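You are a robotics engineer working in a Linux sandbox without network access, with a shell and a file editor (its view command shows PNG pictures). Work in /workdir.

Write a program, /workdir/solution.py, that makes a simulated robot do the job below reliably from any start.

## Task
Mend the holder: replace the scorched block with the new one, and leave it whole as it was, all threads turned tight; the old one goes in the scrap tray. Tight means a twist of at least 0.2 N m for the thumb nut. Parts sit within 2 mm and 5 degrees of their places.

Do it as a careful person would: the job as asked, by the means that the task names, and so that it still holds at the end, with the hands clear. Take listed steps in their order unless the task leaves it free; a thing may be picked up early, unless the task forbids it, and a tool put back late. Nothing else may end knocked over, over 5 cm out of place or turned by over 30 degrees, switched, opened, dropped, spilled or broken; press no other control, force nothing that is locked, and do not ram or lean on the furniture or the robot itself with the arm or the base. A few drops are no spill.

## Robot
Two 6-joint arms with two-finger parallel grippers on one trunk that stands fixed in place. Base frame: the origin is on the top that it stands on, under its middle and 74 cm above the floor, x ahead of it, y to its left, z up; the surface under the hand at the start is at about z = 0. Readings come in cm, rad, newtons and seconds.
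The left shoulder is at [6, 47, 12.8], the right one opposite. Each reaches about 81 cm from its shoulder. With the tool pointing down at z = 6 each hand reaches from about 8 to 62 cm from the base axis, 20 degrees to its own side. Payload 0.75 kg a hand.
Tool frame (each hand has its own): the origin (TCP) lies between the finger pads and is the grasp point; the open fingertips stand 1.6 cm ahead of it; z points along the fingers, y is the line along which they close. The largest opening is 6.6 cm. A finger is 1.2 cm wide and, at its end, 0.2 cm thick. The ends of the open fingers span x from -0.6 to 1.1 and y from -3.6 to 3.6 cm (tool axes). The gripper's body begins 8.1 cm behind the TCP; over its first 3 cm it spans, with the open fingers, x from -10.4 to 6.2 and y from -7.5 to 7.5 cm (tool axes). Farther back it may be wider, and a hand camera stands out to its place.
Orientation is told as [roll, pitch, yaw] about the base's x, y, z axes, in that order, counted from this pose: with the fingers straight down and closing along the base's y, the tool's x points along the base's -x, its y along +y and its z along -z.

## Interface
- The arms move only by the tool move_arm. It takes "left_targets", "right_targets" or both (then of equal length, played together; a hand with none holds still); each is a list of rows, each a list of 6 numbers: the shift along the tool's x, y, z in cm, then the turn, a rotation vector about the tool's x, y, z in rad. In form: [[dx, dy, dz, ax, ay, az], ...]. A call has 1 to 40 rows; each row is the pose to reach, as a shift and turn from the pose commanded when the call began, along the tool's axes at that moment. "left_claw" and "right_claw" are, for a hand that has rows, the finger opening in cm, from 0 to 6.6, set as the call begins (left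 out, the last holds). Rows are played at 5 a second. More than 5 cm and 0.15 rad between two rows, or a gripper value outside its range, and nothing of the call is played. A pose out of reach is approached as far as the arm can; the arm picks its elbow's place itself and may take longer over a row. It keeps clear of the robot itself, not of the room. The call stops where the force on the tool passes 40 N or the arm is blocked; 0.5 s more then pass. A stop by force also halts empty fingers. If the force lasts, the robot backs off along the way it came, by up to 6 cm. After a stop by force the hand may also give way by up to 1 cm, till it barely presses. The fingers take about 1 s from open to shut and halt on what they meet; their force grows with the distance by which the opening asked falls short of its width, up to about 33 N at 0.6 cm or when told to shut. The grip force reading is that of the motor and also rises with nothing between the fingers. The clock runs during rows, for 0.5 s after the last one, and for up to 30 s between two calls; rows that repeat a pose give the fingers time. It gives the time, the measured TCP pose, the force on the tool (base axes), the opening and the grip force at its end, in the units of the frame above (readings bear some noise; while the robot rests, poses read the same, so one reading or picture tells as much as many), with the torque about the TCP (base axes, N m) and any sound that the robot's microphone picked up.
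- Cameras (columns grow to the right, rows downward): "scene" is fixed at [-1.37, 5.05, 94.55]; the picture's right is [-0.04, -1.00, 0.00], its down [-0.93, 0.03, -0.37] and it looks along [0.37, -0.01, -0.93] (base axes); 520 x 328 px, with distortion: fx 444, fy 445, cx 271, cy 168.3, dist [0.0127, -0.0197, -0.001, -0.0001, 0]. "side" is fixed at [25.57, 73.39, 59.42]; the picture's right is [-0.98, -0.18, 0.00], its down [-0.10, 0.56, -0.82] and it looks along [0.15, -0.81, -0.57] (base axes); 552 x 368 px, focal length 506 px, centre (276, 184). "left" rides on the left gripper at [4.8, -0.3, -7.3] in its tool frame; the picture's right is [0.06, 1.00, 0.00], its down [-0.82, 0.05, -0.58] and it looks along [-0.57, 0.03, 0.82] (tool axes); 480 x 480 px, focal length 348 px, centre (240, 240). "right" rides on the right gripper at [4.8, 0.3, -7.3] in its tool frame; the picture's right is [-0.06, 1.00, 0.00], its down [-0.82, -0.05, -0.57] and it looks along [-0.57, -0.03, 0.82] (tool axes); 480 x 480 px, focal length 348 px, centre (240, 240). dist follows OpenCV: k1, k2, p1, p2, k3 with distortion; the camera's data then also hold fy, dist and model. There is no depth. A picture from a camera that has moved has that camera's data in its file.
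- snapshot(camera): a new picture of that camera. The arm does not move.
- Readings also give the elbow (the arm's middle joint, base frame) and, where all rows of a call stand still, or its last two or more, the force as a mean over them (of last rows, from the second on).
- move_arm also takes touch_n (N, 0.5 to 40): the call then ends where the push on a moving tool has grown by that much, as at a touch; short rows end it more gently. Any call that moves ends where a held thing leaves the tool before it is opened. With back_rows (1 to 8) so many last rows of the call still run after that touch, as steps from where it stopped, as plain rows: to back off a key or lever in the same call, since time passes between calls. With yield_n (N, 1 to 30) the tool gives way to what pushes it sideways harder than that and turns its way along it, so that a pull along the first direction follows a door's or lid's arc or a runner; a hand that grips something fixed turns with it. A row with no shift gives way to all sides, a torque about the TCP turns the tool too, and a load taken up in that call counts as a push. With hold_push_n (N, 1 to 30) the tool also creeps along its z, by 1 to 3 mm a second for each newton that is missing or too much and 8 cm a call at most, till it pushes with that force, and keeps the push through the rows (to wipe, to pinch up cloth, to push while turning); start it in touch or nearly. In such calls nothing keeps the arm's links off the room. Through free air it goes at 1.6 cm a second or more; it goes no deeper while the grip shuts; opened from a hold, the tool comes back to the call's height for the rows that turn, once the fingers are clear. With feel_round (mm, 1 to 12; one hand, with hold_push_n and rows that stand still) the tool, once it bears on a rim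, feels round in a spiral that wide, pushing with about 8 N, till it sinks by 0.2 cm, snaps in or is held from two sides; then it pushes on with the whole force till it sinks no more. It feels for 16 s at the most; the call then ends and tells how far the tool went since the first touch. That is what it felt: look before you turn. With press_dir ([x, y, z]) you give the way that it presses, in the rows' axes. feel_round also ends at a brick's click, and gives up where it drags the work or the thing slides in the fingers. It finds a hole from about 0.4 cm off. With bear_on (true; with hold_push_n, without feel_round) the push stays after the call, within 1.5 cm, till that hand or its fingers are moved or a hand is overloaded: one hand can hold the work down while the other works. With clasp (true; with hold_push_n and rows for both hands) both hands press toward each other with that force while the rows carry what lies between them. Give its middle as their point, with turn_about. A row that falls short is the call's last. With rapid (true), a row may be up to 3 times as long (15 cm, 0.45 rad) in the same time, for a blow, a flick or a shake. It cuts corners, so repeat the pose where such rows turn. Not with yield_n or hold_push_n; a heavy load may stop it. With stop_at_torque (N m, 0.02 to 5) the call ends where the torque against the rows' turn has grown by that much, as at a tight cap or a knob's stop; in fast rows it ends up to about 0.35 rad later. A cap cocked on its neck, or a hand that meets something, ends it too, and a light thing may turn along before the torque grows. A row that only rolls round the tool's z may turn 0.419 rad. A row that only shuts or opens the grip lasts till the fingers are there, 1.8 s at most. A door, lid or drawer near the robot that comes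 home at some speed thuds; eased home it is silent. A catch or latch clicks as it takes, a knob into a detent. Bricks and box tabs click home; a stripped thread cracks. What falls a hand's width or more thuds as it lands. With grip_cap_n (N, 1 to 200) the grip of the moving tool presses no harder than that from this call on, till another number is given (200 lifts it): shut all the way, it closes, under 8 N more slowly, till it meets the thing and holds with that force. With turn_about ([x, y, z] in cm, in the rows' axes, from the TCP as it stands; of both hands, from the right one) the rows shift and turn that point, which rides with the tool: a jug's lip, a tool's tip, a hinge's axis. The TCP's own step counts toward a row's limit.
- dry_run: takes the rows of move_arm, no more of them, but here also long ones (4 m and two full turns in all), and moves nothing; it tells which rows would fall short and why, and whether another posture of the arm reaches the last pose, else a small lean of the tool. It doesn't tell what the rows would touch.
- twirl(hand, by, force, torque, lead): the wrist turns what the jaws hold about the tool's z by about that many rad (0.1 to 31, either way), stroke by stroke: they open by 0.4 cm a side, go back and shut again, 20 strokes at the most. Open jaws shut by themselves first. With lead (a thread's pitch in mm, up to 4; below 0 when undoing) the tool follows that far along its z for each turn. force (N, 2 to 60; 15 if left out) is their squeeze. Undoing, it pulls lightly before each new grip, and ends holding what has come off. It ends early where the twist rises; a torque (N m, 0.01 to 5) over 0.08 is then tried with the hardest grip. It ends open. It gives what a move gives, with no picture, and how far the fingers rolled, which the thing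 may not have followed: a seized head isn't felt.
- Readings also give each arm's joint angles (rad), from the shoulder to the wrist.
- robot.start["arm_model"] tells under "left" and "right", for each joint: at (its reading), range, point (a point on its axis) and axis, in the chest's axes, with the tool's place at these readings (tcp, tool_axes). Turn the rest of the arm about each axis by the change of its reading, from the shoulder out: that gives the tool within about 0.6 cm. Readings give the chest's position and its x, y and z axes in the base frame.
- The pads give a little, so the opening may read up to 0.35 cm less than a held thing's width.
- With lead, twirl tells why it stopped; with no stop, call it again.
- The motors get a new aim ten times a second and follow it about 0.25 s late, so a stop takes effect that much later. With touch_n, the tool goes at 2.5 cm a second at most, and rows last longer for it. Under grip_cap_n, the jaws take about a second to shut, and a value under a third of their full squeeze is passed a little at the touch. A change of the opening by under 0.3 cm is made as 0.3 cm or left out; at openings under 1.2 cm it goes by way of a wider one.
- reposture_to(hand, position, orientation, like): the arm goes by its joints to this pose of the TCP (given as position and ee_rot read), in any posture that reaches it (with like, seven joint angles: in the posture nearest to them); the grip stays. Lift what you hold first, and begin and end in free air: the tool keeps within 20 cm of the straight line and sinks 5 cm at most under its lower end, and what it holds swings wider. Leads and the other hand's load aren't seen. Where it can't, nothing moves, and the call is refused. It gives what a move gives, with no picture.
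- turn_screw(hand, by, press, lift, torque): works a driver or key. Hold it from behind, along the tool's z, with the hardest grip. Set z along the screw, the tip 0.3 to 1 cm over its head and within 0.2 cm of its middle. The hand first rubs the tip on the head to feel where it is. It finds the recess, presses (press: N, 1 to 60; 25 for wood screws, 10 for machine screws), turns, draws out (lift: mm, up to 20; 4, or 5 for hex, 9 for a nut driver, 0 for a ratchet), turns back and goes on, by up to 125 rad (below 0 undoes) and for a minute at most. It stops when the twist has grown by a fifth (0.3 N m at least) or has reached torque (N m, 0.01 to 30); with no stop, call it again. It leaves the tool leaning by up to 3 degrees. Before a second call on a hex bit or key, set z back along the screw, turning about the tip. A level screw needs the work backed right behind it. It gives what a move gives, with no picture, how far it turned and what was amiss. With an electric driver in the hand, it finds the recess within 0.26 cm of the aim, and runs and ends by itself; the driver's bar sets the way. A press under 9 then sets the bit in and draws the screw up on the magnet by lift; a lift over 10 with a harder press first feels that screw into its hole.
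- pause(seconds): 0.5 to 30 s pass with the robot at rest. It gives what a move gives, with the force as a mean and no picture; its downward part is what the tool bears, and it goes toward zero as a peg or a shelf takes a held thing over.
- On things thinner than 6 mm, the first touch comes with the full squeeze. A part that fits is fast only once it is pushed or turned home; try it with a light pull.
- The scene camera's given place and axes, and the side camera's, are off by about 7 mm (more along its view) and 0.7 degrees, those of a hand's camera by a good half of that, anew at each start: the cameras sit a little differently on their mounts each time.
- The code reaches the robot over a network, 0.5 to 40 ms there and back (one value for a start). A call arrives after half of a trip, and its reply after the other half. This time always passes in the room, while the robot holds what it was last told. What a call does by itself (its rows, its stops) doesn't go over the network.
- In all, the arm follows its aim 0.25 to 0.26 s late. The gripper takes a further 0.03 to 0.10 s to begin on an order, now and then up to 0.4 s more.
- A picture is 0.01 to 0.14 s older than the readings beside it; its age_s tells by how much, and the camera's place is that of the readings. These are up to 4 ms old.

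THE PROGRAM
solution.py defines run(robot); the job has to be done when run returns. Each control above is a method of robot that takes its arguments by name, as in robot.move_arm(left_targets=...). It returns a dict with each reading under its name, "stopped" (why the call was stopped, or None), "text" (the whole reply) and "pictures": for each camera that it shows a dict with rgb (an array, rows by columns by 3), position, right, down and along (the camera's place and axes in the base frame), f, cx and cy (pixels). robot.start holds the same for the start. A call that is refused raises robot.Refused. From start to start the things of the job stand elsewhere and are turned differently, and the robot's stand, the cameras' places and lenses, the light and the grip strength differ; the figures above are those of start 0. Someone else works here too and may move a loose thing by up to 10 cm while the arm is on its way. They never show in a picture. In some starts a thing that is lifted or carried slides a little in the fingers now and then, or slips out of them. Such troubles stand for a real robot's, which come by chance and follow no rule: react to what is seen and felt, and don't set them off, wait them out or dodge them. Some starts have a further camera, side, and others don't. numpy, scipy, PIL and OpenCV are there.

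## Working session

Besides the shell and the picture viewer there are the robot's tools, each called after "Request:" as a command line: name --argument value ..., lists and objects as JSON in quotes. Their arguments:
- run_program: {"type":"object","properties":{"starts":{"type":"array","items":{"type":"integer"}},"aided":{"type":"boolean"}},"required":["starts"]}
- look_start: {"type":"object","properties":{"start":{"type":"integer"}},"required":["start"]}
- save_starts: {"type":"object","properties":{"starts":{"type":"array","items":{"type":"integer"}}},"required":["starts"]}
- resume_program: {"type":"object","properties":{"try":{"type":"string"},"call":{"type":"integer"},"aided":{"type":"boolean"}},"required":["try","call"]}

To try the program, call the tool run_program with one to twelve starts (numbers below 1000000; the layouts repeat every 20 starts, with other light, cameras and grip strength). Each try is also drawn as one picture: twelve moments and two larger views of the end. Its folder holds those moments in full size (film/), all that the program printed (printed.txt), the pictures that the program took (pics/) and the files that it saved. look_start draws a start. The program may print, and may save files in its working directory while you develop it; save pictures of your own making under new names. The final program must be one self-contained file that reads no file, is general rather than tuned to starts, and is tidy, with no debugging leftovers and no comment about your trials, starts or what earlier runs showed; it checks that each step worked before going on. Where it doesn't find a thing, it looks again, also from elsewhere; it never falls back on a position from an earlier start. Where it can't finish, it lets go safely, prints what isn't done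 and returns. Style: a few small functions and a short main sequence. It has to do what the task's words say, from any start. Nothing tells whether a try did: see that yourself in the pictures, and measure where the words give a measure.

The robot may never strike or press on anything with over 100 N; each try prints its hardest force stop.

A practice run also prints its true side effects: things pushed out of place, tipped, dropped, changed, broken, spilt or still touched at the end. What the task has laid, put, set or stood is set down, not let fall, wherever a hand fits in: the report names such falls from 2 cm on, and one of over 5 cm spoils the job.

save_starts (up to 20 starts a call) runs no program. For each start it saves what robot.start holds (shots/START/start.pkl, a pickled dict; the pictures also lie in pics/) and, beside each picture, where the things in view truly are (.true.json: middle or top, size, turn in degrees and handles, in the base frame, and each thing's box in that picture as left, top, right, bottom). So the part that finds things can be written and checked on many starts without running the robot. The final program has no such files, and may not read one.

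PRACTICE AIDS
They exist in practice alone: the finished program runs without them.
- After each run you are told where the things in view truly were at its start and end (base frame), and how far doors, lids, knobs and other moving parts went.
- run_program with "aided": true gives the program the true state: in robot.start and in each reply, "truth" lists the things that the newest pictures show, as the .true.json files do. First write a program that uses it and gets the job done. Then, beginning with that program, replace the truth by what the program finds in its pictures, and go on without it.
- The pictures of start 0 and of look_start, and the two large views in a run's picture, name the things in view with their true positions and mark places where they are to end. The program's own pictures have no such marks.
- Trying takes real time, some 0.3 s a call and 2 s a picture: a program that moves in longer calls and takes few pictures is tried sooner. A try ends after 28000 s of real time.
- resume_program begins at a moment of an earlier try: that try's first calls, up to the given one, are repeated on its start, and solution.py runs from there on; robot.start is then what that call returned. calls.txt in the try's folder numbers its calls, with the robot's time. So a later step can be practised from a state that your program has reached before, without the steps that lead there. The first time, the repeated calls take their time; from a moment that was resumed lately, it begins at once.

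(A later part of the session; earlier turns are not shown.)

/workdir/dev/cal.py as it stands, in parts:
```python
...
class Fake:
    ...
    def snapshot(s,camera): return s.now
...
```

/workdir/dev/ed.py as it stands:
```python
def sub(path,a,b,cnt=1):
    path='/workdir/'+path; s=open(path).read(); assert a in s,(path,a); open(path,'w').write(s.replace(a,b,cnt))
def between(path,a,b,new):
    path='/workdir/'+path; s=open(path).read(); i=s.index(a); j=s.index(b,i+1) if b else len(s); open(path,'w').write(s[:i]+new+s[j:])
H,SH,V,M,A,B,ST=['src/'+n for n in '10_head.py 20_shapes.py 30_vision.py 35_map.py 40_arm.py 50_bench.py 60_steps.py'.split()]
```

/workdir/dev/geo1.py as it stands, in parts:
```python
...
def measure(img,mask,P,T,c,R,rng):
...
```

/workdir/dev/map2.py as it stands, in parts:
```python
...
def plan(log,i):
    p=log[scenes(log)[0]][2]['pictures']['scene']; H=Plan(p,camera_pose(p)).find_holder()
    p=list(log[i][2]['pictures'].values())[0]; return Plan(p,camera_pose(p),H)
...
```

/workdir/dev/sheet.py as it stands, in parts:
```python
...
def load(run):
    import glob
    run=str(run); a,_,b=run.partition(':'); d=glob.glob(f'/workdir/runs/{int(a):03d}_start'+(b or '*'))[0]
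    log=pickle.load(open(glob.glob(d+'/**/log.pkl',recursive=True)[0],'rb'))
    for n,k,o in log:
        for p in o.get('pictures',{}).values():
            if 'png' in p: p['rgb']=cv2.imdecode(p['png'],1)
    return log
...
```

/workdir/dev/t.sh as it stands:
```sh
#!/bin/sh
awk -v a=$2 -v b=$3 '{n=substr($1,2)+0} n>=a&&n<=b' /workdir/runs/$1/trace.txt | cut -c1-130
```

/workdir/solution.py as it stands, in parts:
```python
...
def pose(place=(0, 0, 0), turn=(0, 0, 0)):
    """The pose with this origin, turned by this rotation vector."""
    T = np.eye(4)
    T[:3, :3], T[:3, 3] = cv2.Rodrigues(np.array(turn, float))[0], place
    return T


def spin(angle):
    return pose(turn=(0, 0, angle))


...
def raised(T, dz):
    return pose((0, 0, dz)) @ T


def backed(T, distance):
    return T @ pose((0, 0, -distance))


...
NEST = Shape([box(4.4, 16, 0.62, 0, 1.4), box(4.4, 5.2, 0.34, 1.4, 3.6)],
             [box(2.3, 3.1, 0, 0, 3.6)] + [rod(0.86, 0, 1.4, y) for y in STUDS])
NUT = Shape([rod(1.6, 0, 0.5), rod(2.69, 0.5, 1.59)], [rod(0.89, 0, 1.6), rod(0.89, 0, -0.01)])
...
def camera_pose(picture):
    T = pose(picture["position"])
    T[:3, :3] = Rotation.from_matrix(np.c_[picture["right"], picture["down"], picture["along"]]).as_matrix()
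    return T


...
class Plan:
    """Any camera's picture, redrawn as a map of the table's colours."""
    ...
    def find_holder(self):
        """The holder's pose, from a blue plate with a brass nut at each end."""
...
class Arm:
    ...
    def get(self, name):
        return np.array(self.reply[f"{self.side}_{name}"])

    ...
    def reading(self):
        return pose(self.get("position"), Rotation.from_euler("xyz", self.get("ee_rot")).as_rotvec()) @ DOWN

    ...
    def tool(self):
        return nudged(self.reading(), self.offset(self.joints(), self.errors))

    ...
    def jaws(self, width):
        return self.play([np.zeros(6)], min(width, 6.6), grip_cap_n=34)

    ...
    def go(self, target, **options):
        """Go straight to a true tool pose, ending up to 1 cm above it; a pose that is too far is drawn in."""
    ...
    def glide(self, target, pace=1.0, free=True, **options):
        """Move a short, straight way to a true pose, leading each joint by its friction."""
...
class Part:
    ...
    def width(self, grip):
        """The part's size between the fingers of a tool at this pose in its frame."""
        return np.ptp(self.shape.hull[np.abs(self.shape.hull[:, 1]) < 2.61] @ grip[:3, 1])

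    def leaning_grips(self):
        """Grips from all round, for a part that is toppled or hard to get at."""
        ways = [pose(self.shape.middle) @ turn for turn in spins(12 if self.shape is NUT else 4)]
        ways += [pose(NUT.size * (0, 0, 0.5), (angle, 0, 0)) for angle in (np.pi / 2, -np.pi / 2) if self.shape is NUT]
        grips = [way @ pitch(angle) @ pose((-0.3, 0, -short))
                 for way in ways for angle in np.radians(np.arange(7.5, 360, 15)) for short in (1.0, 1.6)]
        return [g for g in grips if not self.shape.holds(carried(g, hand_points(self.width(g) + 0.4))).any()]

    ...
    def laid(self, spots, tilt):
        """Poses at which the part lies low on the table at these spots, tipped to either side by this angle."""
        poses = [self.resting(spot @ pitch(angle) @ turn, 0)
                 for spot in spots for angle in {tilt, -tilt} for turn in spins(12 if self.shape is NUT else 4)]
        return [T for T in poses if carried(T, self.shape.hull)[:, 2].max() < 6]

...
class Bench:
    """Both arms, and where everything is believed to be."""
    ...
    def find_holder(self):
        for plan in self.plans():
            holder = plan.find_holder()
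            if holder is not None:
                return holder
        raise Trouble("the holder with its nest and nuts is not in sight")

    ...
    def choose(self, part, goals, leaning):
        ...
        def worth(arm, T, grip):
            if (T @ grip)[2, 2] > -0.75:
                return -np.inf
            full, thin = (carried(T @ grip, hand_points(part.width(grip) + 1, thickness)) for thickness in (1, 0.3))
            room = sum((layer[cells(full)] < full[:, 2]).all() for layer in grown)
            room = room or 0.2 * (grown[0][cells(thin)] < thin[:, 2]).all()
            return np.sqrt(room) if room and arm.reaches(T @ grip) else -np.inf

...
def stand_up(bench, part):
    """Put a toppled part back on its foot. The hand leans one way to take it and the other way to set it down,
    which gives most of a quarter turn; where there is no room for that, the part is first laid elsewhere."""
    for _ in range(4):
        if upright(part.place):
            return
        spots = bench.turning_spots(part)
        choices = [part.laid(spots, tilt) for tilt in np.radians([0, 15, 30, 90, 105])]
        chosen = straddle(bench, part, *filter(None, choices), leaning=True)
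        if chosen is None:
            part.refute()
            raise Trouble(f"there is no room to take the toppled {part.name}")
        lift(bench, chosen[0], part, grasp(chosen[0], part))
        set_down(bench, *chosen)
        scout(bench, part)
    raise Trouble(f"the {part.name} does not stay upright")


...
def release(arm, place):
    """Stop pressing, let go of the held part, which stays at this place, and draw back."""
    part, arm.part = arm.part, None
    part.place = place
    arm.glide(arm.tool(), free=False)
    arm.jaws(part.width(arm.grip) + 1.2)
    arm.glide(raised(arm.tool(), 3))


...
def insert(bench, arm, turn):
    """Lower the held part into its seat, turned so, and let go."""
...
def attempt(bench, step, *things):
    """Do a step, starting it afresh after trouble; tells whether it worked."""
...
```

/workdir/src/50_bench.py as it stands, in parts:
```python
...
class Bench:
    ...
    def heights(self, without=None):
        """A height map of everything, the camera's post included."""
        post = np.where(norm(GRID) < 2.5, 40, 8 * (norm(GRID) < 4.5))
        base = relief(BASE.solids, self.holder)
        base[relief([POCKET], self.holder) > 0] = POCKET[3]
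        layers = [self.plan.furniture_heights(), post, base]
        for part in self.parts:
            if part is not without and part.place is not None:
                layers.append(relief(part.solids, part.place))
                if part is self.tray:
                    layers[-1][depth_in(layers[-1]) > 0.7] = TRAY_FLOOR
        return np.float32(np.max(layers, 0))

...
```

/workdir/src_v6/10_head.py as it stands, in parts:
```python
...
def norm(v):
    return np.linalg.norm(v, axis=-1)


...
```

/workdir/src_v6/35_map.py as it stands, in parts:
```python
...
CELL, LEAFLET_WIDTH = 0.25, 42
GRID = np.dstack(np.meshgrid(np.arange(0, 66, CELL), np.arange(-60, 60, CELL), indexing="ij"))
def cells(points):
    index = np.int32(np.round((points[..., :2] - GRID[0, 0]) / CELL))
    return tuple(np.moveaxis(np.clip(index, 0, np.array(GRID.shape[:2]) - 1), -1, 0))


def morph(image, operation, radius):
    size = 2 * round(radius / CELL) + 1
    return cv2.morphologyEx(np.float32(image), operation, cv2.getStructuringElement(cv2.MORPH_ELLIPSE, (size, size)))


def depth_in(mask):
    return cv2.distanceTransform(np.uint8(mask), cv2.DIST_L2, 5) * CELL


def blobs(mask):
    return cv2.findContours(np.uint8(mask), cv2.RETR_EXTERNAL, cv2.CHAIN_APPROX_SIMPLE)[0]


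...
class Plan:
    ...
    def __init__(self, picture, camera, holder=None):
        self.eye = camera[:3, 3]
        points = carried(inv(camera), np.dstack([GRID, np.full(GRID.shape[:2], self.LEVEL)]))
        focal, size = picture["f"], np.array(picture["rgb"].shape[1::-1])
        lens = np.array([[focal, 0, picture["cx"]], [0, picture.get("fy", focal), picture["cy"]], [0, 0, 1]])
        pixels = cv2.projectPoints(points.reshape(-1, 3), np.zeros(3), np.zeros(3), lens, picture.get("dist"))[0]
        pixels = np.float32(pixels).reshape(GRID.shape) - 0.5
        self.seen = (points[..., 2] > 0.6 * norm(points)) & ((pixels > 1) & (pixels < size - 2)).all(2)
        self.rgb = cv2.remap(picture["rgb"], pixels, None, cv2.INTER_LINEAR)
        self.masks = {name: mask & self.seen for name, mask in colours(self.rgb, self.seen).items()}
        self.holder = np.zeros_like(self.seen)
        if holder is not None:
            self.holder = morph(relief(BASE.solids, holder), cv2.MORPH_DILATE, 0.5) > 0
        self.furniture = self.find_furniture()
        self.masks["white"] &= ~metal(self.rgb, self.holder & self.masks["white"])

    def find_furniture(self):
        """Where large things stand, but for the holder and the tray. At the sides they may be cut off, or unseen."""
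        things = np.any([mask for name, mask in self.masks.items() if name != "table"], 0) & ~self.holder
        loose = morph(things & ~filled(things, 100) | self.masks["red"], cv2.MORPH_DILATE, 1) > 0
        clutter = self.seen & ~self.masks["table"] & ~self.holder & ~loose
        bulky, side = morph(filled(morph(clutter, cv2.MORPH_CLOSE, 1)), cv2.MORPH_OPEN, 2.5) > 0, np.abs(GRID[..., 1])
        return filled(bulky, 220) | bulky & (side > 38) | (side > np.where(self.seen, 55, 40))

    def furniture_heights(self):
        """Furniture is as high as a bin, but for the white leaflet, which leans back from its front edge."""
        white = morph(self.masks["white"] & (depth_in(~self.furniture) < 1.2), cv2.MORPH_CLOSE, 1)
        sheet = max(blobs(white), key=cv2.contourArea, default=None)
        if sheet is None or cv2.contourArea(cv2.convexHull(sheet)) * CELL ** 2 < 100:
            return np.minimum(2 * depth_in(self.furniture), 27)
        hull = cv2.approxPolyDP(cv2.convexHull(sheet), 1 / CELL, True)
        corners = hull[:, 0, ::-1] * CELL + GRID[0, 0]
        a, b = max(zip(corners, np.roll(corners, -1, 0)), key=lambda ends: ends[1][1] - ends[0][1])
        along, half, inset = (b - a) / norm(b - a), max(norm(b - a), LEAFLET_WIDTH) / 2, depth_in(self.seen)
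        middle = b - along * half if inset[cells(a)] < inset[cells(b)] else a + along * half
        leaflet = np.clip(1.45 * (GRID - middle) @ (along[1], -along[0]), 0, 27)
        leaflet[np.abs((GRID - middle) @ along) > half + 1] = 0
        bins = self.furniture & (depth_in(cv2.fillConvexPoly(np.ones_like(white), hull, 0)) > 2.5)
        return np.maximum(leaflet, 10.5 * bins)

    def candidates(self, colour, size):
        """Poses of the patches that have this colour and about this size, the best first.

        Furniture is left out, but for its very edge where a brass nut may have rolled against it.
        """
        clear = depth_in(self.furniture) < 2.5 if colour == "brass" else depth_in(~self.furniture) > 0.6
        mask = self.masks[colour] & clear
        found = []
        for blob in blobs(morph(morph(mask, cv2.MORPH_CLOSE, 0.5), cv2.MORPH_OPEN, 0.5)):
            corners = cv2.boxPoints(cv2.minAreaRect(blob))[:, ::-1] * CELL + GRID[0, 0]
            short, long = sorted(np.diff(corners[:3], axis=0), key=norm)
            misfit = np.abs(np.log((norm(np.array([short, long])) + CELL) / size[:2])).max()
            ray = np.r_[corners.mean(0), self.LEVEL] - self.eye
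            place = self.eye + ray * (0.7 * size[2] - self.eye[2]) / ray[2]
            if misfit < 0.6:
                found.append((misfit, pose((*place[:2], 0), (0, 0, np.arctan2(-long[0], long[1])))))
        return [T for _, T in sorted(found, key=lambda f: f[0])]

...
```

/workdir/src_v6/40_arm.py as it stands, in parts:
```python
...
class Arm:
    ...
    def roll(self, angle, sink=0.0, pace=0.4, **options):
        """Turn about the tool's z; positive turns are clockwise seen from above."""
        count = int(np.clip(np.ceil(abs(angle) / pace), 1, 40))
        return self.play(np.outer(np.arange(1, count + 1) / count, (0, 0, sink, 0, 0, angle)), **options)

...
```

View /workdir/view/a.png

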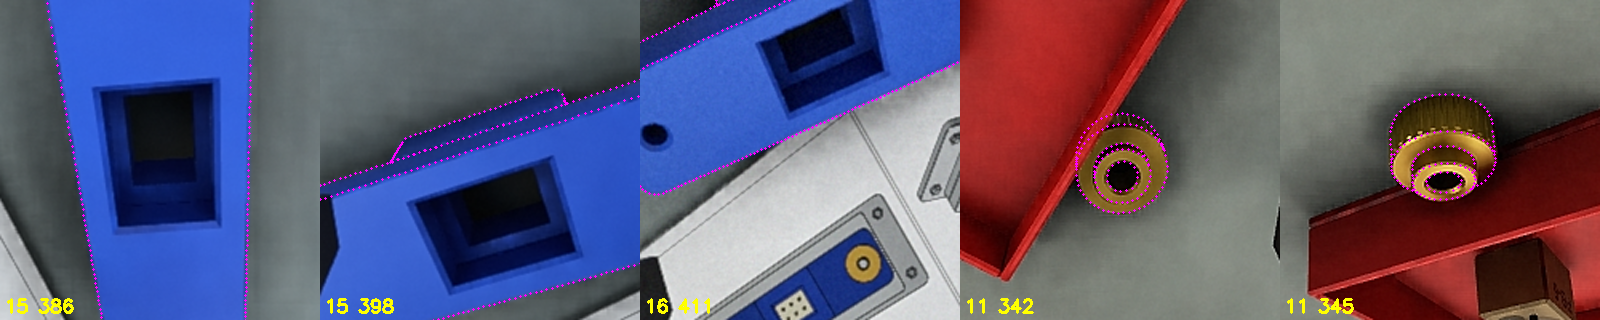

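```bash
cd /workdir && python3 - <<'E'
import sys; sys.path.insert(0,'dev')
from ed import *
sub(B,'''        ways += [pose(NUT.size * (0, 0, 0.5), (angle, 0, 0)) for angle in (np.pi / 2, -np.pi / 2) if self.shape is NUT]
''','''        for angle in np.pi / 2, -np.pi / 2:
            ways += {NUT: [pose((0, 0, 0.8), (angle, 0, 0))], NEST: [raised(spin(angle), 0.7)]}.get(self.shape, [])
''')
sub(B,'''            if (T @ grip)[2, 2] > -0.75:
''','''            if (T @ grip)[2, 2] > -np.cos(np.radians(55 if part is self.nest and T is not place else 41)):
''')
sub(ST,'''        choices = [part.laid(spots, tilt) for tilt in np.radians([0, 15, 30, 90, 105])]
''','''        tilts = [0, 15, 30, 90, 105] + [128] * (part is bench.nest) + [180]
        choices = [part.laid(spots, tilt) for tilt in np.radians(tilts)]
''')
sub(ST,'''    which gives most of a quarter turn; where there is no room for that, the part is first laid elsewhere."""''',
'''    which gives most of a quarter turn; where there is no room for that, the part is first laid elsewhere.
    A nest that is upside down is tipped until it falls on its side."""''')
sub(ST,'''    arm.jaws(part.width(arm.grip) + 1.2)
    arm.glide(raised(arm.tool(), 3))
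''','''    arm.jaws(part.width(arm.grip) + 1.2)
    arm.glide(backed(arm.tool(), 3))
''')
E
cat > dev/resume.py <<'E'
# usage: resume.py RUN:START seated-parts steps [hint call]  -> solution.py that carries on in the middle of a job
import sys,pickle,base64,glob,subprocess; sys.path.insert(0,'/workdir/dev'); sys.path.insert(0,'/workdir')
from sheet import *
src=''.join(open(f).read() for f in sorted(glob.glob('/workdir/src/[1-6]*.py')))
G={'say':lambda *a:None}; exec(src,G)
log=load(sys.argv[1]); s0=log[0][2]
first=next(o for n,k,o in log[1:] if n=='snapshot')['pictures']['scene']
holder=G['Plan'](first,G['camera_pose'](first)).find_holder()
def strip(o):
    o=dict(o); o.pop('truth',None); o['pictures']={k:{a:(b.tolist() if hasattr(b,'tolist') else b) for a,b in p.items() if a not in('rgb','png')} for k,p in o['pictures'].items()}; return o
blob=base64.b64encode(pickle.dumps((strip(s0),holder.tolist()))).decode()
stub=f'''
import base64
def _run(robot):
    s0,holder=pickle.loads(base64.b64decode({blob!r})); now=robot.start; robot.start=dict(s0,truth=[])
    bench=Bench(robot); bench.holder=np.array(holder)
    for arm in bench.arms: arm.reply=now; arm.command=arm.reading()
    for part in [{sys.argv[2]}]: part.place,part.seated=bench.holder@part.seat,True
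    for arm in bench.arms: arm.jaws(6.6); arm.go(raised(arm.tool(),max(0,20-arm.tool()[2,3])))
    bench.plan=Plan(*[(p,camera_pose(p)) for p in [robot.snapshot(camera='scene')['pictures']['scene']]][0],bench.holder)
    for arm in bench.arms: attempt(bench,calibrate,arm)
    for step,*things in [{sys.argv[3]}]: print(step.__name__,attempt(bench,step,*things))
    attempt(bench,withdraw)
'''
open('/workdir/solution.py','w').write(src+open('/workdir/dev/foot.py').read()+stub)
E
python3 dev/resume.py 30:15 "bench.new" "(fit,bench.nest)" && python3 -c "import solution" && echo built
```

```text
built
```

Request:
resume_program --try "030_start15" --call 383 --aided true

```text
start 15: the program ran to its end; ended at 820 s after 136 calls; force stops 0; side effects: none; picture: runs/031_start15/film.png
truly, at the start (base frame, cm): block middle [32.8, 9.7, 1.7], turned -67.0 degrees; connector nest middle [24.5, 10.0, 4.2], turned -90.0 degrees; thumb nut middle [24.5, 16.4, 4.6], turned -90.0 degrees; thumb nut middle [24.5, 3.6, 4.6], turned -90.0 degrees; scorched block middle [24.5, 10.0, 3.1], turned -90.0 degrees; scrap tray top [21.7, -12.0, 0.4], turned -57.0 degrees; scrap tray middle [21.7, -12.0, 1.4], turned -57.0 degrees; test holder leaflet middle [52.9, 17.8, 13.3], turned -89.0 degrees
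truly, at the end (base frame, cm): block middle [24.5, 10.0, 3.1], turned -90.0 degrees; connector nest middle [24.5, 10.1, 4.2], turned -90.0 degrees; thumb nut middle [15.2, 15.6, 0.8], turned -170.0 degrees; thumb nut middle [35.2, -1.9, 0.8], turned -167.0 degrees; scorched block middle [21.0, -12.1, 2.1], turned -57.0 degrees; scrap tray top [21.7, -12.0, 0.4], turned -57.0 degrees; parts bin middle [32.0, -47.0, 5.0], turned -92.0 degrees; parts bin middle [32.0, 66.0, 5.0], turned -88.0 degrees; harness clip middle [58.9, -44.6, 1.2], turned -20.0 degrees; parts bin middle [61.0, -47.0, 5.0], turned -88.0 degrees; harness clip middle [61.1, -49.8, 1.2], turned 10.0 degrees; scrap tray middle [21.7, -12.0, 1.4], turned -57.0 degrees; test holder leaflet middle [52.9, 17.8, 13.3], turned -89.0 degrees
fit True
```

```bash
cd /workdir && dev/t.sh 031_start15 30 140 | grep -v " fit \| find "; python3 dev/resume.py 30:16 "bench.new" "(fit,bench.nest)"; sed -n '392,396p' runs/030_start16/calls.txt
```

```text
[41] > survey nest
[43] > pick nest
[43] > scout nest
[45]  sight nest 1.19 0.77 tilt 179 | 0.88 0.78 tilt 149 | [34.58 13.45  1.06] cpu 5
[45] > stand_up nest
[45] > straddle nest
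[48]  sight nest 1.44 1.00 tilt 180 | [34.52 13.47  1.11] cpu 0
[50]  sight nest 1.43 1.00 tilt 179 | [34.49 13.57  1.09] cpu 0
[58] held 0.98 [0.27 0.   0.37] [-7.6  0. ]
[58] > set_down left
[65] held 0.98 [ 0.24 -0.    0.39] [-7.6  0.1]
[67] STOP row 5 (left hand): touch
[70] > scout nest
[74]  sight nest 1.20 0.82 tilt 90 | 0.85 0.63 tilt 177 | [28.99 26.95  2.25] cpu 5
[74] > straddle nest
[79]  sight nest 1.23 0.80 tilt 90 | [28.4  27.38  2.16] cpu 1
[81]  sight nest 1.20 0.78 tilt 90 | [28.33 27.34  2.12] cpu 0
[89] held 0.82 [-1.7  -0.01  2.49] [45.7  0.1]
[89] > set_down left
[93] held 0.75 [-1.7  -0.01  2.52] [45.4  0.3]
[96] STOP row 5 (left hand): touch
[99] > scout nest
[105]  sight nest 1.34 0.85 tilt 0 | 0.92 0.69 tilt 171 | [29.09 28.44  2.53] cpu 5
[105] > straddle nest
[107]  sight nest 1.42 0.93 tilt 1 | [29.05 28.49  2.5 ] cpu 0
[109]  sight nest 1.39 0.90 tilt 1 | [29.03 28.51  2.48] cpu 0
[116] held 0.77 [-0.06  0.04  3.49] [ 0.2 -0.6]
[116] > insert left
[122] held 0.76 [-0.05  0.03  3.49] [ 0.2 -0.6]
[124] press 1.78 [  0.6   0.6 -17.8  -0.2  -0.    0.2] [ 1.4 -0.4 -0.1]
[125] press 0.88 [ 1.1  0.2 -8.8 -0.3 -0.1 -0.1] [ 0.5 -2.   0.4]
[126] press 0.02 [ 1.3 -0.  -0.2 -0.4 -0.1 -0. ] [ 0.  -0.2 -0.8]
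[131] > let_go
392 627.7 s move_arm
393 629.0 s move_arm
394 632.9 s move_arm
395 633.0 s snapshot
396 637.6 s move_arm
```

Request:
resume_program --try "030_start16" --call 395 --aided true

```text
start 16: the program ran to its end; ended at 1006 s after 196 calls; force stops 0; side effects: none; picture: runs/032_start16/film.png
truly, at the start (base frame, cm): block middle [21.7, 13.7, 1.7], turned -128.0 degrees; connector nest middle [29.5, 0.0, 4.2], turned -90.0 degrees; thumb nut middle [29.5, 6.4, 4.6], turned -90.0 degrees; thumb nut middle [29.5, -6.4, 4.6], turned -90.0 degrees; scorched block middle [29.5, 0.0, 3.1], turned -90.0 degrees; scrap tray top [28.1, -24.5, 0.4], turned -117.0 degrees; scrap tray middle [28.1, -24.5, 1.4], turned -117.0 degrees; test holder leaflet middle [54.4, 4.2, 13.3], turned -93.0 degrees
truly, at the end (base frame, cm): block middle [29.5, 0.0, 3.1], turned -90.0 degrees; connector nest middle [40.8, -1.1, 1.8], turned -110.0 degrees; thumb nut middle [19.9, 5.6, 0.8], turned 143.0 degrees; thumb nut middle [20.1, -6.5, 0.8], turned -173.0 degrees; scorched block middle [28.2, -24.4, 2.1], turned -117.0 degrees; scrap tray top [28.1, -24.5, 0.4], turned -117.0 degrees; parts bin middle [37.0, -57.0, 5.0], turned -92.0 degrees; parts bin middle [37.0, 56.0, 5.0], turned -88.0 degrees; scrap tray middle [28.1, -24.5, 1.4], turned -117.0 degrees
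[59] Trouble: there is no room to take the toppled nest
[73] Trouble: there is no room to take the toppled nest
[93] Trouble: the nest is not in sight
[105] Trouble: there is no room to take the toppled nest
[118] Trouble: there is no room to take the toppled nest
[138] Trouble: the nest is not in sight
[150] Trouble: there is no room to take the toppled nest
[163] Trouble: there is no room to take the toppled nest
[183] Trouble: the nest is not in sight
[195] Trouble: there is no room to take the toppled nest
fit False
```

```bash
cd /workdir && cat dev/hm.py; dev/t.sh 032_start16 40 75 | grep -v " fit \| find "; grep snapshot runs/032_start16/calls.txt | head -3;  python3 dev/hm.py 30:16/395 && echo ok
```

```text
import sys; sys.path.insert(0,'/workdir/dev')
from evs import *
from sheet import load,sheet
import cv2
ims=[]
for arg in sys.argv[1:]:
    run,c=arg.split('/'); log=load(run); c=int(c)
    while 'scene' not in log[c][2].get('pictures',{}): c-=1
    p=log[c][2]['pictures']['scene']; p0=log[0][2]['pictures']['scene']; H=S.Plan(p0,S.camera_pose(p0)).find_holder(); P=S.Plan(p,S.camera_pose(p),H); h=P.furniture_heights()
    ims+= [p['rgb'],np.ascontiguousarray(P.rgb[::-1,::-1]),np.uint8(np.dstack([h*9,P.seen*60,P.furniture*120]))[::-1,::-1]]
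sheet(ims,'/workdir/view/a.png',3)
[44] > survey nest
[55] > pick nest
[55] > scout nest
[59]  sight nest 1.12 0.97 tilt 179 | 0.78 0.81 tilt 141 | [41.72 -0.61  1.12] cpu 12
[59] > stand_up nest
[59] > straddle nest
[59] TROUBLE there is no room to take the toppled nest
[59] > let_go
[59] > survey nest
[70] > pick nest
[70] > scout nest
[73]  sight nest 1.14 1.00 tilt 180 | 0.57 0.60 tilt 151 | [41.61 -0.72  1.12] cpu 12
[73] > stand_up nest
[73] > straddle nest
[73] TROUBLE there is no room to take the toppled nest
[73] > let_go
[73] > survey nest
5 7.4 s snapshot
6 7.5 s snapshot
9 12.5 s snapshot
ok
```

View /workdir/view/a.png

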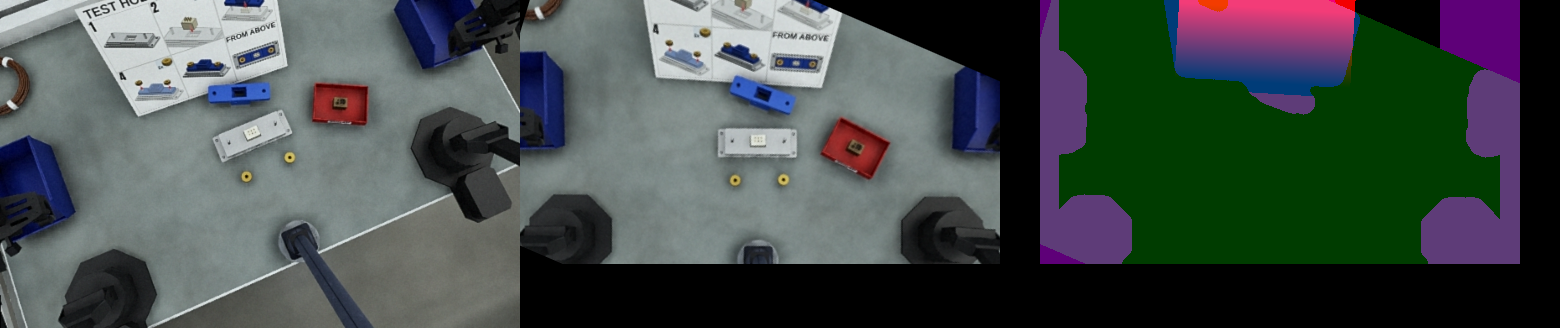

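```bash
cd /workdir && cp src/35_map.py tmp/35_old.py && python3 - <<'E'
import sys; sys.path.insert(0,'dev')
from ed import *
sub(M,'''        self.furniture = self.find_furniture()
''','''        self.furniture, self.heights = self.measure(self.find_furniture())
''')
between(M,'    def furniture_heights(self):','    def candidates(','''    def measure(self, furniture):
        """The furniture's place and height map. It is as high as a bin, but for the white leaflet, which leans back
        from its front edge; what lies before that edge is no furniture."""
        white = morph(self.masks["white"] & (depth_in(~furniture) < 1.2), cv2.MORPH_CLOSE, 1)
        sheet = max(blobs(white), key=cv2.contourArea, default=None)
        if sheet is None or cv2.contourArea(cv2.convexHull(sheet)) * CELL ** 2 < 100:
            return furniture, np.minimum(2 * depth_in(furniture), 27)
        hull = cv2.approxPolyDP(cv2.convexHull(sheet), 1 / CELL, True)
        corners = hull[:, 0, ::-1] * CELL + GRID[0, 0]
        a, b = max(zip(corners, np.roll(corners, -1, 0)), key=lambda ends: ends[1][1] - ends[0][1])
        along, half, inset = (b - a) / norm(b - a), max(norm(b - a), LEAFLET_WIDTH) / 2, depth_in(self.seen)
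        middle = b - along * half if inset[cells(a)] < inset[cells(b)] else a + along * half
        behind, beside = (GRID - middle) @ (along[1], -along[0]), np.abs((GRID - middle) @ along) - half
        off_sheet = depth_in(cv2.fillConvexPoly(np.ones_like(white), hull, 0))
        furniture = furniture & ((behind > 0) | (off_sheet < 0.3) | (beside > 6) | (np.abs(GRID[..., 1]) > 34))
        return furniture, np.maximum(np.clip(1.45 * behind, 0, 27) * (beside < 1), 10.5 * furniture * (off_sheet > 2.5))

''')
s=open('src/50_bench.py').read(); open('src/50_bench.py','w').write(s.replace('self.plan.furniture_heights()','self.plan.heights'))
s=open('dev/hm.py').read(); open('dev/hm.py','w').write(s.replace('P.furniture_heights()','P.heights'))
E
cat > tmp/cmpmap.py <<'E'
import glob,pickle,numpy as np,cv2
def build(m):
    G={}; exec(''.join(open(f).read() for f in ['src/10_head.py','src/20_shapes.py','src/30_vision.py',m]),G); return G
O,N=build('tmp/35_old.py'),build('src/35_map.py')
for d in sorted(glob.glob('runs/02[4-6]_start*'))+glob.glob('runs/030*'):
    try: log=pickle.load(open(d+'/log.pkl','rb'))
    except: continue
    S=[o['pictures']['scene'] for n,k,o in log if n=='snapshot' and 'scene' in o['pictures']]
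    out=[]
    for i,p in enumerate(S[:1]+S[3::3]):
        p['rgb']=cv2.imdecode(p['png'],1)
        if i==0: H=O['Plan'](p,O['camera_pose'](p)).find_holder(); H2=N['Plan'](p,O['camera_pose'](p)).find_holder(); assert np.allclose(H,H2); continue
        a,b=O['Plan'](p,O['camera_pose'](p),H),N['Plan'](p,O['camera_pose'](p),H)
        out.append((int((a.furniture!=b.furniture).sum()/16),int((np.abs(a.furniture_heights()-b.heights)>0.1).sum()/16)))
    if max(max(o) for o in out)>8: print(d,out)
E
python3 tmp/cmpmap.py
```

```text
runs/025_start75 [(3, 10), (4, 10), (4, 10), (4, 10)]
runs/030_start16 [(0, 0), (0, 0), (0, 0), (0, 0), (92, 55), (92, 56), (92, 55)]
```

```bash
cd /workdir && python3 dev/resume.py 30:16 "bench.new" "(fit,bench.nest)"; sed -n '337,341p' runs/030_start11/calls.txt
```

```text
337 542.7 s snapshot
338 543.9 s move_arm
339 547.8 s move_arm
340 547.8 s snapshot
341 551.7 s move_arm
```

Request:
resume_program --try "030_start16" --call 395 --aided true

```text
start 16: the program ran to its end; ended at 910 s after 166 calls; force stops 0; side effects: none; picture: runs/033_start16/film.png
truly, at the start (base frame, cm): block middle [21.7, 13.7, 1.7], turned -128.0 degrees; connector nest middle [29.5, 0.0, 4.2], turned -90.0 degrees; thumb nut middle [29.5, 6.4, 4.6], turned -90.0 degrees; thumb nut middle [29.5, -6.4, 4.6], turned -90.0 degrees; scorched block middle [29.5, 0.0, 3.1], turned -90.0 degrees; scrap tray top [28.1, -24.5, 0.4], turned -117.0 degrees; scrap tray middle [28.1, -24.5, 1.4], turned -117.0 degrees; test holder leaflet middle [54.4, 4.2, 13.3], turned -93.0 degrees
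truly, at the end (base frame, cm): block middle [29.5, 0.0, 3.1], turned -90.0 degrees; connector nest middle [29.5, 0.0, 4.2], turned -90.0 degrees; thumb nut middle [19.9, 5.6, 0.8], turned 143.0 degrees; thumb nut middle [20.1, -6.5, 0.8], turned -173.0 degrees; scorched block middle [28.2, -24.4, 2.1], turned -117.0 degrees; scrap tray top [28.1, -24.5, 0.4], turned -117.0 degrees; parts bin middle [37.0, 56.0, 5.0], turned -88.0 degrees; parts bin middle [37.0, -57.0, 5.0], turned -92.0 degrees; scrap tray middle [28.1, -24.5, 1.4], turned -117.0 degrees
[100] Trouble: the nest slipped out of the fingers
[124] Trouble: the nest slipped out of the fingers
fit True
```

```bash
cd /workdir && dev/t.sh 033_start16 44 166 | grep -v " fit \| find "; python3 dev/resume.py 30:11 "bench.new,bench.nest,bench.nuts[1]" "(screw_on,bench.nuts[0])"
```

```text
[45]  sight nest 1.23 0.84 tilt 180 | 0.87 0.68 tilt 148 | [41.7  -0.66  0.93] cpu 6
[45] > stand_up nest
[45] > straddle nest
[49]  sight nest 1.42 1.00 tilt 180 | [41.71 -0.82  1.03] cpu 0
[51]  sight nest 1.42 1.00 tilt 180 | [41.66 -0.81  1.03] cpu 0
[65] held 0.97 [ 0.12 -0.01 -0.14] [7.6 0. ]
[65] > set_down left
[73] held 0.99 [ 0.08  0.01 -0.08] [7.5 0.2]
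[75] STOP row 5 (left hand): touch
[78] > scout nest
[84]  sight nest 0.87 0.54 tilt 92 | 0.81 0.67 tilt 155 | [29.65 27.79  2.48] cpu 6
[84] > straddle nest
[87]  sight nest 1.36 0.92 tilt 91 | 0.89 0.69 tilt 153 | [29.39 28.37  2.15] cpu 1
[89]  sight nest 1.33 0.90 tilt 90 | [29.34 28.36  2.11] cpu 0
[98] held 0.92 [2.32 0.01 2.39] [-45.5   0.3]
[98] > set_down left
[100] STOP row 5 (left hand): the held thing left the tool
[100] TROUBLE the nest slipped out of the fingers
[100] > let_go
[103] > survey nest
[106] > pick nest
[106] > scout nest
[109]  sight nest 1.42 0.96 tilt 1 | 1.18 0.81 tilt 179 | [27.65 32.56  2.36] cpu 6
[109] > stand_up nest
[109] > straddle nest
[112]  sight nest 1.28 0.84 tilt 0 | 1.06 0.76 tilt 174 | [27.58 32.6   2.31] cpu 1
[114]  sight nest 1.34 0.90 tilt 0 | [27.51 32.63  2.28] cpu 0
[121] held 0.8 [ 0.05 -0.01  3.37] [ 0.1 -0. ]
[121] > insert left
[124] STOP row 1 (left hand): the held thing left the tool
[124] TROUBLE the nest slipped out of the fingers
[124] > let_go
[127] > survey nest
[130] > pick nest
[130] > scout nest
[132]  sight nest 1.38 0.92 tilt 0 | 0.97 0.59 tilt 179 | [28.56 21.86  2.42] cpu 5
[132] > stand_up nest
[132] > straddle nest
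[135]  sight nest 1.36 0.91 tilt 0 | [28.56 21.84  2.37] cpu 0
[137]  sight nest 1.34 0.90 tilt 0 | [28.5  21.85  2.35] cpu 0
[143] held 0.74 [-0.05  0.01  3.38] [ 0.  -0.2]
[143] > insert left
[147] held 0.78 [-0.06  0.01  3.39] [ 0.  -0.3]
[153] press 1.95 [ -0.3   1.  -19.5  -0.    0.3   0.1] [ 0.3 -0.3  2.9]
[154] press 1.18 [ -0.3   0.8 -11.8  -0.1   0.3   0.1] [-1.1  0.3 -0.8]
[155] press 0.44 [ 0.   0.7 -4.4  0.1  0.3  0.1] [ 0.5 -0.3 -0.7]
[156] press 0.02 [-0.   0.7 -0.2 -0.1  0.3  0.2] [-1.7 -1.2  7.6]
[161] > let_go
```

Request:
resume_program --try "030_start11" --call 340 --aided true

```text
start 11: the program ran to its end; ended at 875 s after 209 calls; force stops 0; side effects: none; picture: runs/034_start11/film.png
truly, at the start (base frame, cm): block middle [48.5, 21.0, 1.7], turned 173.0 degrees; connector nest middle [29.5, 0.0, 4.2], turned -90.0 degrees; thumb nut middle [29.5, 6.4, 4.6], turned -90.0 degrees; thumb nut middle [29.5, -6.4, 4.6], turned -90.0 degrees; scorched block middle [29.5, 0.0, 3.1], turned -90.0 degrees; scrap tray top [23.6, -22.8, 0.4], turned -125.0 degrees; test holder leaflet middle [55.5, -9.0, 13.3], turned -84.0 degrees; scrap tray middle [23.6, -22.8, 1.4], turned -125.0 degrees
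truly, at the end (base frame, cm): block middle [29.5, 0.0, 3.1], turned 90.0 degrees; connector nest middle [29.6, 0.0, 4.2], turned -90.0 degrees; thumb nut middle [29.5, -6.4, 4.6], turned 85.0 degrees; thumb nut middle [28.9, -16.3, 0.8], turned 148.0 degrees; scorched block middle [23.6, -22.6, 2.1], turned -124.0 degrees; scrap tray top [23.5, -22.8, 0.4], turned -125.0 degrees; parts bin middle [37.0, 56.0, 5.0], turned -88.0 degrees; parts bin middle [37.0, -57.0, 5.0], turned -92.0 degrees; scrap tray middle [23.5, -22.8, 1.4], turned -125.0 degrees; harness clip middle [63.9, -54.6, 1.2], turned -20.0 degrees
screw_on True
```

```bash
cd /workdir && python3 dev/resume.py 30:11 "bench.new,bench.nest" "(screw_on,bench.nuts[0]),(screw_on,bench.nuts[1])"
```

```text
(no output)
```

Request:
resume_program --try "030_start11" --call 340 --aided true

```text
start 11: the program ran to its end; ended at 1411 s after 613 calls; force stops 1, the hardest at 42 N; side effects: none; picture: runs/035_start11/film.png
truly, at the start (base frame, cm): block middle [48.5, 21.0, 1.7], turned 173.0 degrees; connector nest middle [29.5, 0.0, 4.2], turned -90.0 degrees; thumb nut middle [29.5, 6.4, 4.6], turned -90.0 degrees; thumb nut middle [29.5, -6.4, 4.6], turned -90.0 degrees; scorched block middle [29.5, 0.0, 3.1], turned -90.0 degrees; scrap tray top [23.6, -22.8, 0.4], turned -125.0 degrees; test holder leaflet middle [55.5, -9.0, 13.3], turned -84.0 degrees; scrap tray middle [23.6, -22.8, 1.4], turned -125.0 degrees
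truly, at the end (base frame, cm): block middle [29.5, 0.0, 3.1], turned 90.0 degrees; connector nest middle [29.6, 0.0, 4.2], turned -90.0 degrees; thumb nut middle [29.5, -6.4, 4.6], turned 88.0 degrees; thumb nut middle [29.5, 6.4, 4.6], turned 125.0 degrees; scorched block middle [23.4, -23.0, 2.1], turned -125.0 degrees; scrap tray top [23.3, -23.1, 0.4], turned -126.0 degrees; parts bin middle [37.0, 56.0, 5.0], turned -88.0 degrees; parts bin middle [39.3, -54.4, 5.0], turned -82.0 degrees; scrap tray middle [23.3, -23.1, 1.4], turned -126.0 degrees
screw_on True
[306] Trouble: the hand did not get where it was sent
[357] Trouble: the hand did not get where it was sent
[386] Trouble: the hand did not get where it was sent
[389] While setting down: the hand did not get where it was sent
[392] While setting down: the hand did not get where it was sent
[395] While setting down: the hand did not get where it was sent
screw_on True
```

```bash
cd /workdir && dev/t.sh 035_start11 190 440 | grep -v " fit \| find \| turn "
```

```text
[208] STOP row 2 (right hand): the torque grew by the amount asked
[245] STOP row 2 (right hand): the torque grew by the amount asked
[284] > screw_on thumb nut
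[284] > survey thumb nut
[286] > start_thread thumb nut
[286] > pick thumb nut
[286] > scout thumb nut
[288]  sight thumb nut 1.04 0.72 tilt 179 | 0.90 0.66 tilt 23 | [ 27.43 -17.78   0.62] cpu 8
[288] > stand_up thumb nut
[288] > straddle thumb nut
[290]  sight thumb nut 1.18 0.86 tilt 179 | 1.02 0.70 tilt 0 | [ 27.51 -17.74   0.34] cpu 1
[293]  sight thumb nut 0.97 0.69 tilt 179 | [ 27.15 -17.87   0.36] cpu 0
[299]  sight thumb nut 1.08 0.79 tilt 178 | [ 27.47 -17.72   0.24] cpu 0
[301]  sight thumb nut 1.05 0.74 tilt 179 | [ 27.35 -17.8    0.25] cpu 0
[306] TROUBLE the hand did not get where it was sent
[306] > let_go
[309] > screw_on thumb nut
[309] > survey thumb nut
[313] > start_thread thumb nut
[313] > pick thumb nut
[313] > scout thumb nut
[315]  sight thumb nut 1.07 0.75 tilt 180 | 0.92 0.54 tilt 0 | [ 27.42 -17.8    0.58] cpu 9
[315] > stand_up thumb nut
[315] > straddle thumb nut
[317]  sight thumb nut 1.14 0.81 tilt 179 | 0.98 0.60 tilt 0 | [ 27.48 -17.72   0.34] cpu 1
[319]  sight thumb nut 1.10 0.77 tilt 180 | [ 27.35 -17.82   0.27] cpu 0
[331] held 0.83 [ 0.92 -0.01  0.87] [-34.1   0.2]
[331] > set_down right
[340] held 0.9 [ 0.96 -0.01  0.81] [-34.2   0.4]
[342] STOP row 5 (right hand): touch
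[345] > scout thumb nut
[349]  sight thumb nut 1.31 0.85 tilt 90 | 0.90 0.50 tilt 0 | [ 34.   -38.08   1.29] cpu 3
[349] > straddle thumb nut
[354]  sight thumb nut 1.24 0.78 tilt 90 | [ 34.01 -38.04   1.27] cpu 0
[356]  sight thumb nut 1.13 0.69 tilt 89 | [ 33.96 -38.02   1.22] cpu 0
[357] STOP row 3 (right hand): touch
[357] TROUBLE the hand did not get where it was sent
[357] > let_go
[360] > screw_on thumb nut
[360] > survey thumb nut
[364] > start_thread thumb nut
[364] > pick thumb nut
[364] > scout thumb nut
[366]  sight thumb nut 1.23 0.79 tilt 89 | 1.04 0.69 tilt 48 | [ 34.02 -38.17   1.3 ] cpu 3
[366] > stand_up thumb nut
[366] > straddle thumb nut
[371]  sight thumb nut 1.28 0.82 tilt 89 | 1.10 0.73 tilt 49 | [ 33.96 -37.89   1.31] cpu 0
[373]  sight thumb nut 1.29 0.82 tilt 90 | [ 34.01 -38.     1.34] cpu 0
[382] held 0.91 [-0.59 -0.    1.6 ] [45.4 -0.1]
[382] > set_down right
[386] STOP row 8 (right hand): the force on the tool passed its limit at 42 N (the readings are from after the stop)
[386] TROUBLE the hand did not get where it was sent
[386] > let_go
[386] > set_down right
[388] held 0.68 [-0.66 -0.    1.72] [46.4 -0.2]
[389] STOP row 3 (right hand): touch
[389] TROUBLE the hand did not get where it was sent
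[389] > set_down right
[391] held 0.71 [-0.64  0.    1.66] [46.7 -0.3]
[392] STOP row 2 (right hand): touch
[392] TROUBLE the hand did not get where it was sent
[392] > set_down right
[394] held 0.73 [-0.65  0.    1.64] [47.1 -0.4]
[395] STOP row 2 (right hand): touch
[395] TROUBLE the hand did not get where it was sent
[396] STOP row 2 (right hand): touch
[399] > screw_on thumb nut
[399] > survey thumb nut
[403] > start_thread thumb nut
[403] > pick thumb nut
[403] > scout thumb nut
[405]  sight thumb nut 1.29 0.90 tilt 179 | 1.21 0.87 tilt 25 | [ 39.51 -39.11   0.51] cpu 3
[405] > stand_up thumb nut
[405] > straddle thumb nut
[408]  sight thumb nut 1.24 0.85 tilt 179 | 1.14 0.77 tilt 0 | [ 39.61 -39.16   0.53] cpu 0
[410]  sight thumb nut 1.23 0.84 tilt 180 | 1.09 0.77 tilt 0 | [ 39.59 -39.16   0.49] cpu 0
[416] STOP row 4 (right hand): touch
[421] held 0.81 [1.21 0.   1.08] [-34.3  -0.5]
[421] > set_down right
[427] held 0.73 [1.29 0.   0.91] [-34.8  -0.2]
[430] STOP row 5 (right hand): touch
[433] > scout thumb nut
[437]  sight thumb nut 1.20 0.78 tilt 92 | 0.80 0.50 tilt 179 | [ 33.82 -37.57   1.21] cpu 3
[437] > straddle thumb nut
[440]  sight thumb nut 1.22 0.79 tilt 91 | [ 33.76 -37.75   1.37] cpu 0
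```

```bash
cd /workdir && python3 - <<'E'
import sys; sys.path.insert(0,'dev')
from sheet import *
import numpy as np
np.set_printoptions(precision=2,suppress=True,linewidth=160)
log=load('35:11')
for c in (354,356,357,371,373,381,383,384,385,386,389):
    o=log[c][2]; print(c,log[c][0],o.get('right_position'),o.get('right_ee_rot'),o.get('right_wrist_force'),o.get('right_elbow'),o.get('right_joint angles'))
for n,k,o in log:
    for t in o.get('truth',[]):
        if t['name']=='parts bin' and t['centre'][1]<0 and (n,) and o is log[364][2]: print(t)
E
python3 dev/hm.py 30:11/340 && echo ok
```

```text
354 snapshot None None None None None
356 snapshot None None None None None
357 move_arm [36.59, -39.13, 3.62] [0.052, 0.609, -1.363] [-1.4, 0.7, -0.1] [17.01, -48.21, 41.31] [-0.11, 0.175, 0.0, 2.189, 0.698, 1.056, 0.829]
371 snapshot None None None None None
373 snapshot None None None None None
381 move_arm [35.81, -37.37, 2.98] [-0.031, -0.62, 1.766] [0.5, 0.2, -2.6] [17.1, -47.6, 41.29] [-0.058, 0.178, 0.0, 2.218, 0.73, 1.025, -2.293]
383 move_arm [35.59, -37.03, 12.33] [-0.021, -0.63, 1.761] [0.1, -0.1, -2.0] [11.2, -47.3, 43.0] [-0.052, -0.026, 0.0, 2.1, 0.644, 1.283, -2.065]
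384 move_arm [35.64, -37.01, 12.5] [-0.024, 0.63, -1.463] [0.4, -0.7, -1.9] [11.1, -47.29, 43.0] [-0.052, -0.028, 0.0, 2.098, 0.648, 1.286, 1.145]
385 move_arm [35.4, -37.0, 13.16] [-0.045, 0.63, -1.475] [-0.4, 0.7, -2.5] [10.81, -47.29, 43.01] [-0.052, -0.038, 0.0, 2.086, 0.639, 1.316, 1.171]
386 move_arm [37.91, -34.59, 7.63] [0.105, 0.618, -1.433] [0.1, 0.4, -2.0] [13.8, -46.8, 42.4] [0.024, 0.063, 0.0, 2.175, 0.761, 1.011, 1.037]
389 move_arm [38.03, -34.63, 3.77] [0.119, 0.618, -1.422] [-1.9, 0.4, 1.0] [16.5, -46.82, 41.49] [0.021, 0.155, 0.0, 2.217, 0.834, 0.911, 0.904]
{'name': 'parts bin', 'centre': [37.2, -56.2, 5.0], 'size': [14.0, 21.0, 10.0], 'yaw': -90.0, 'tilt': 0, 'foot_top_z': [0.0, 10.0]}
ok
```

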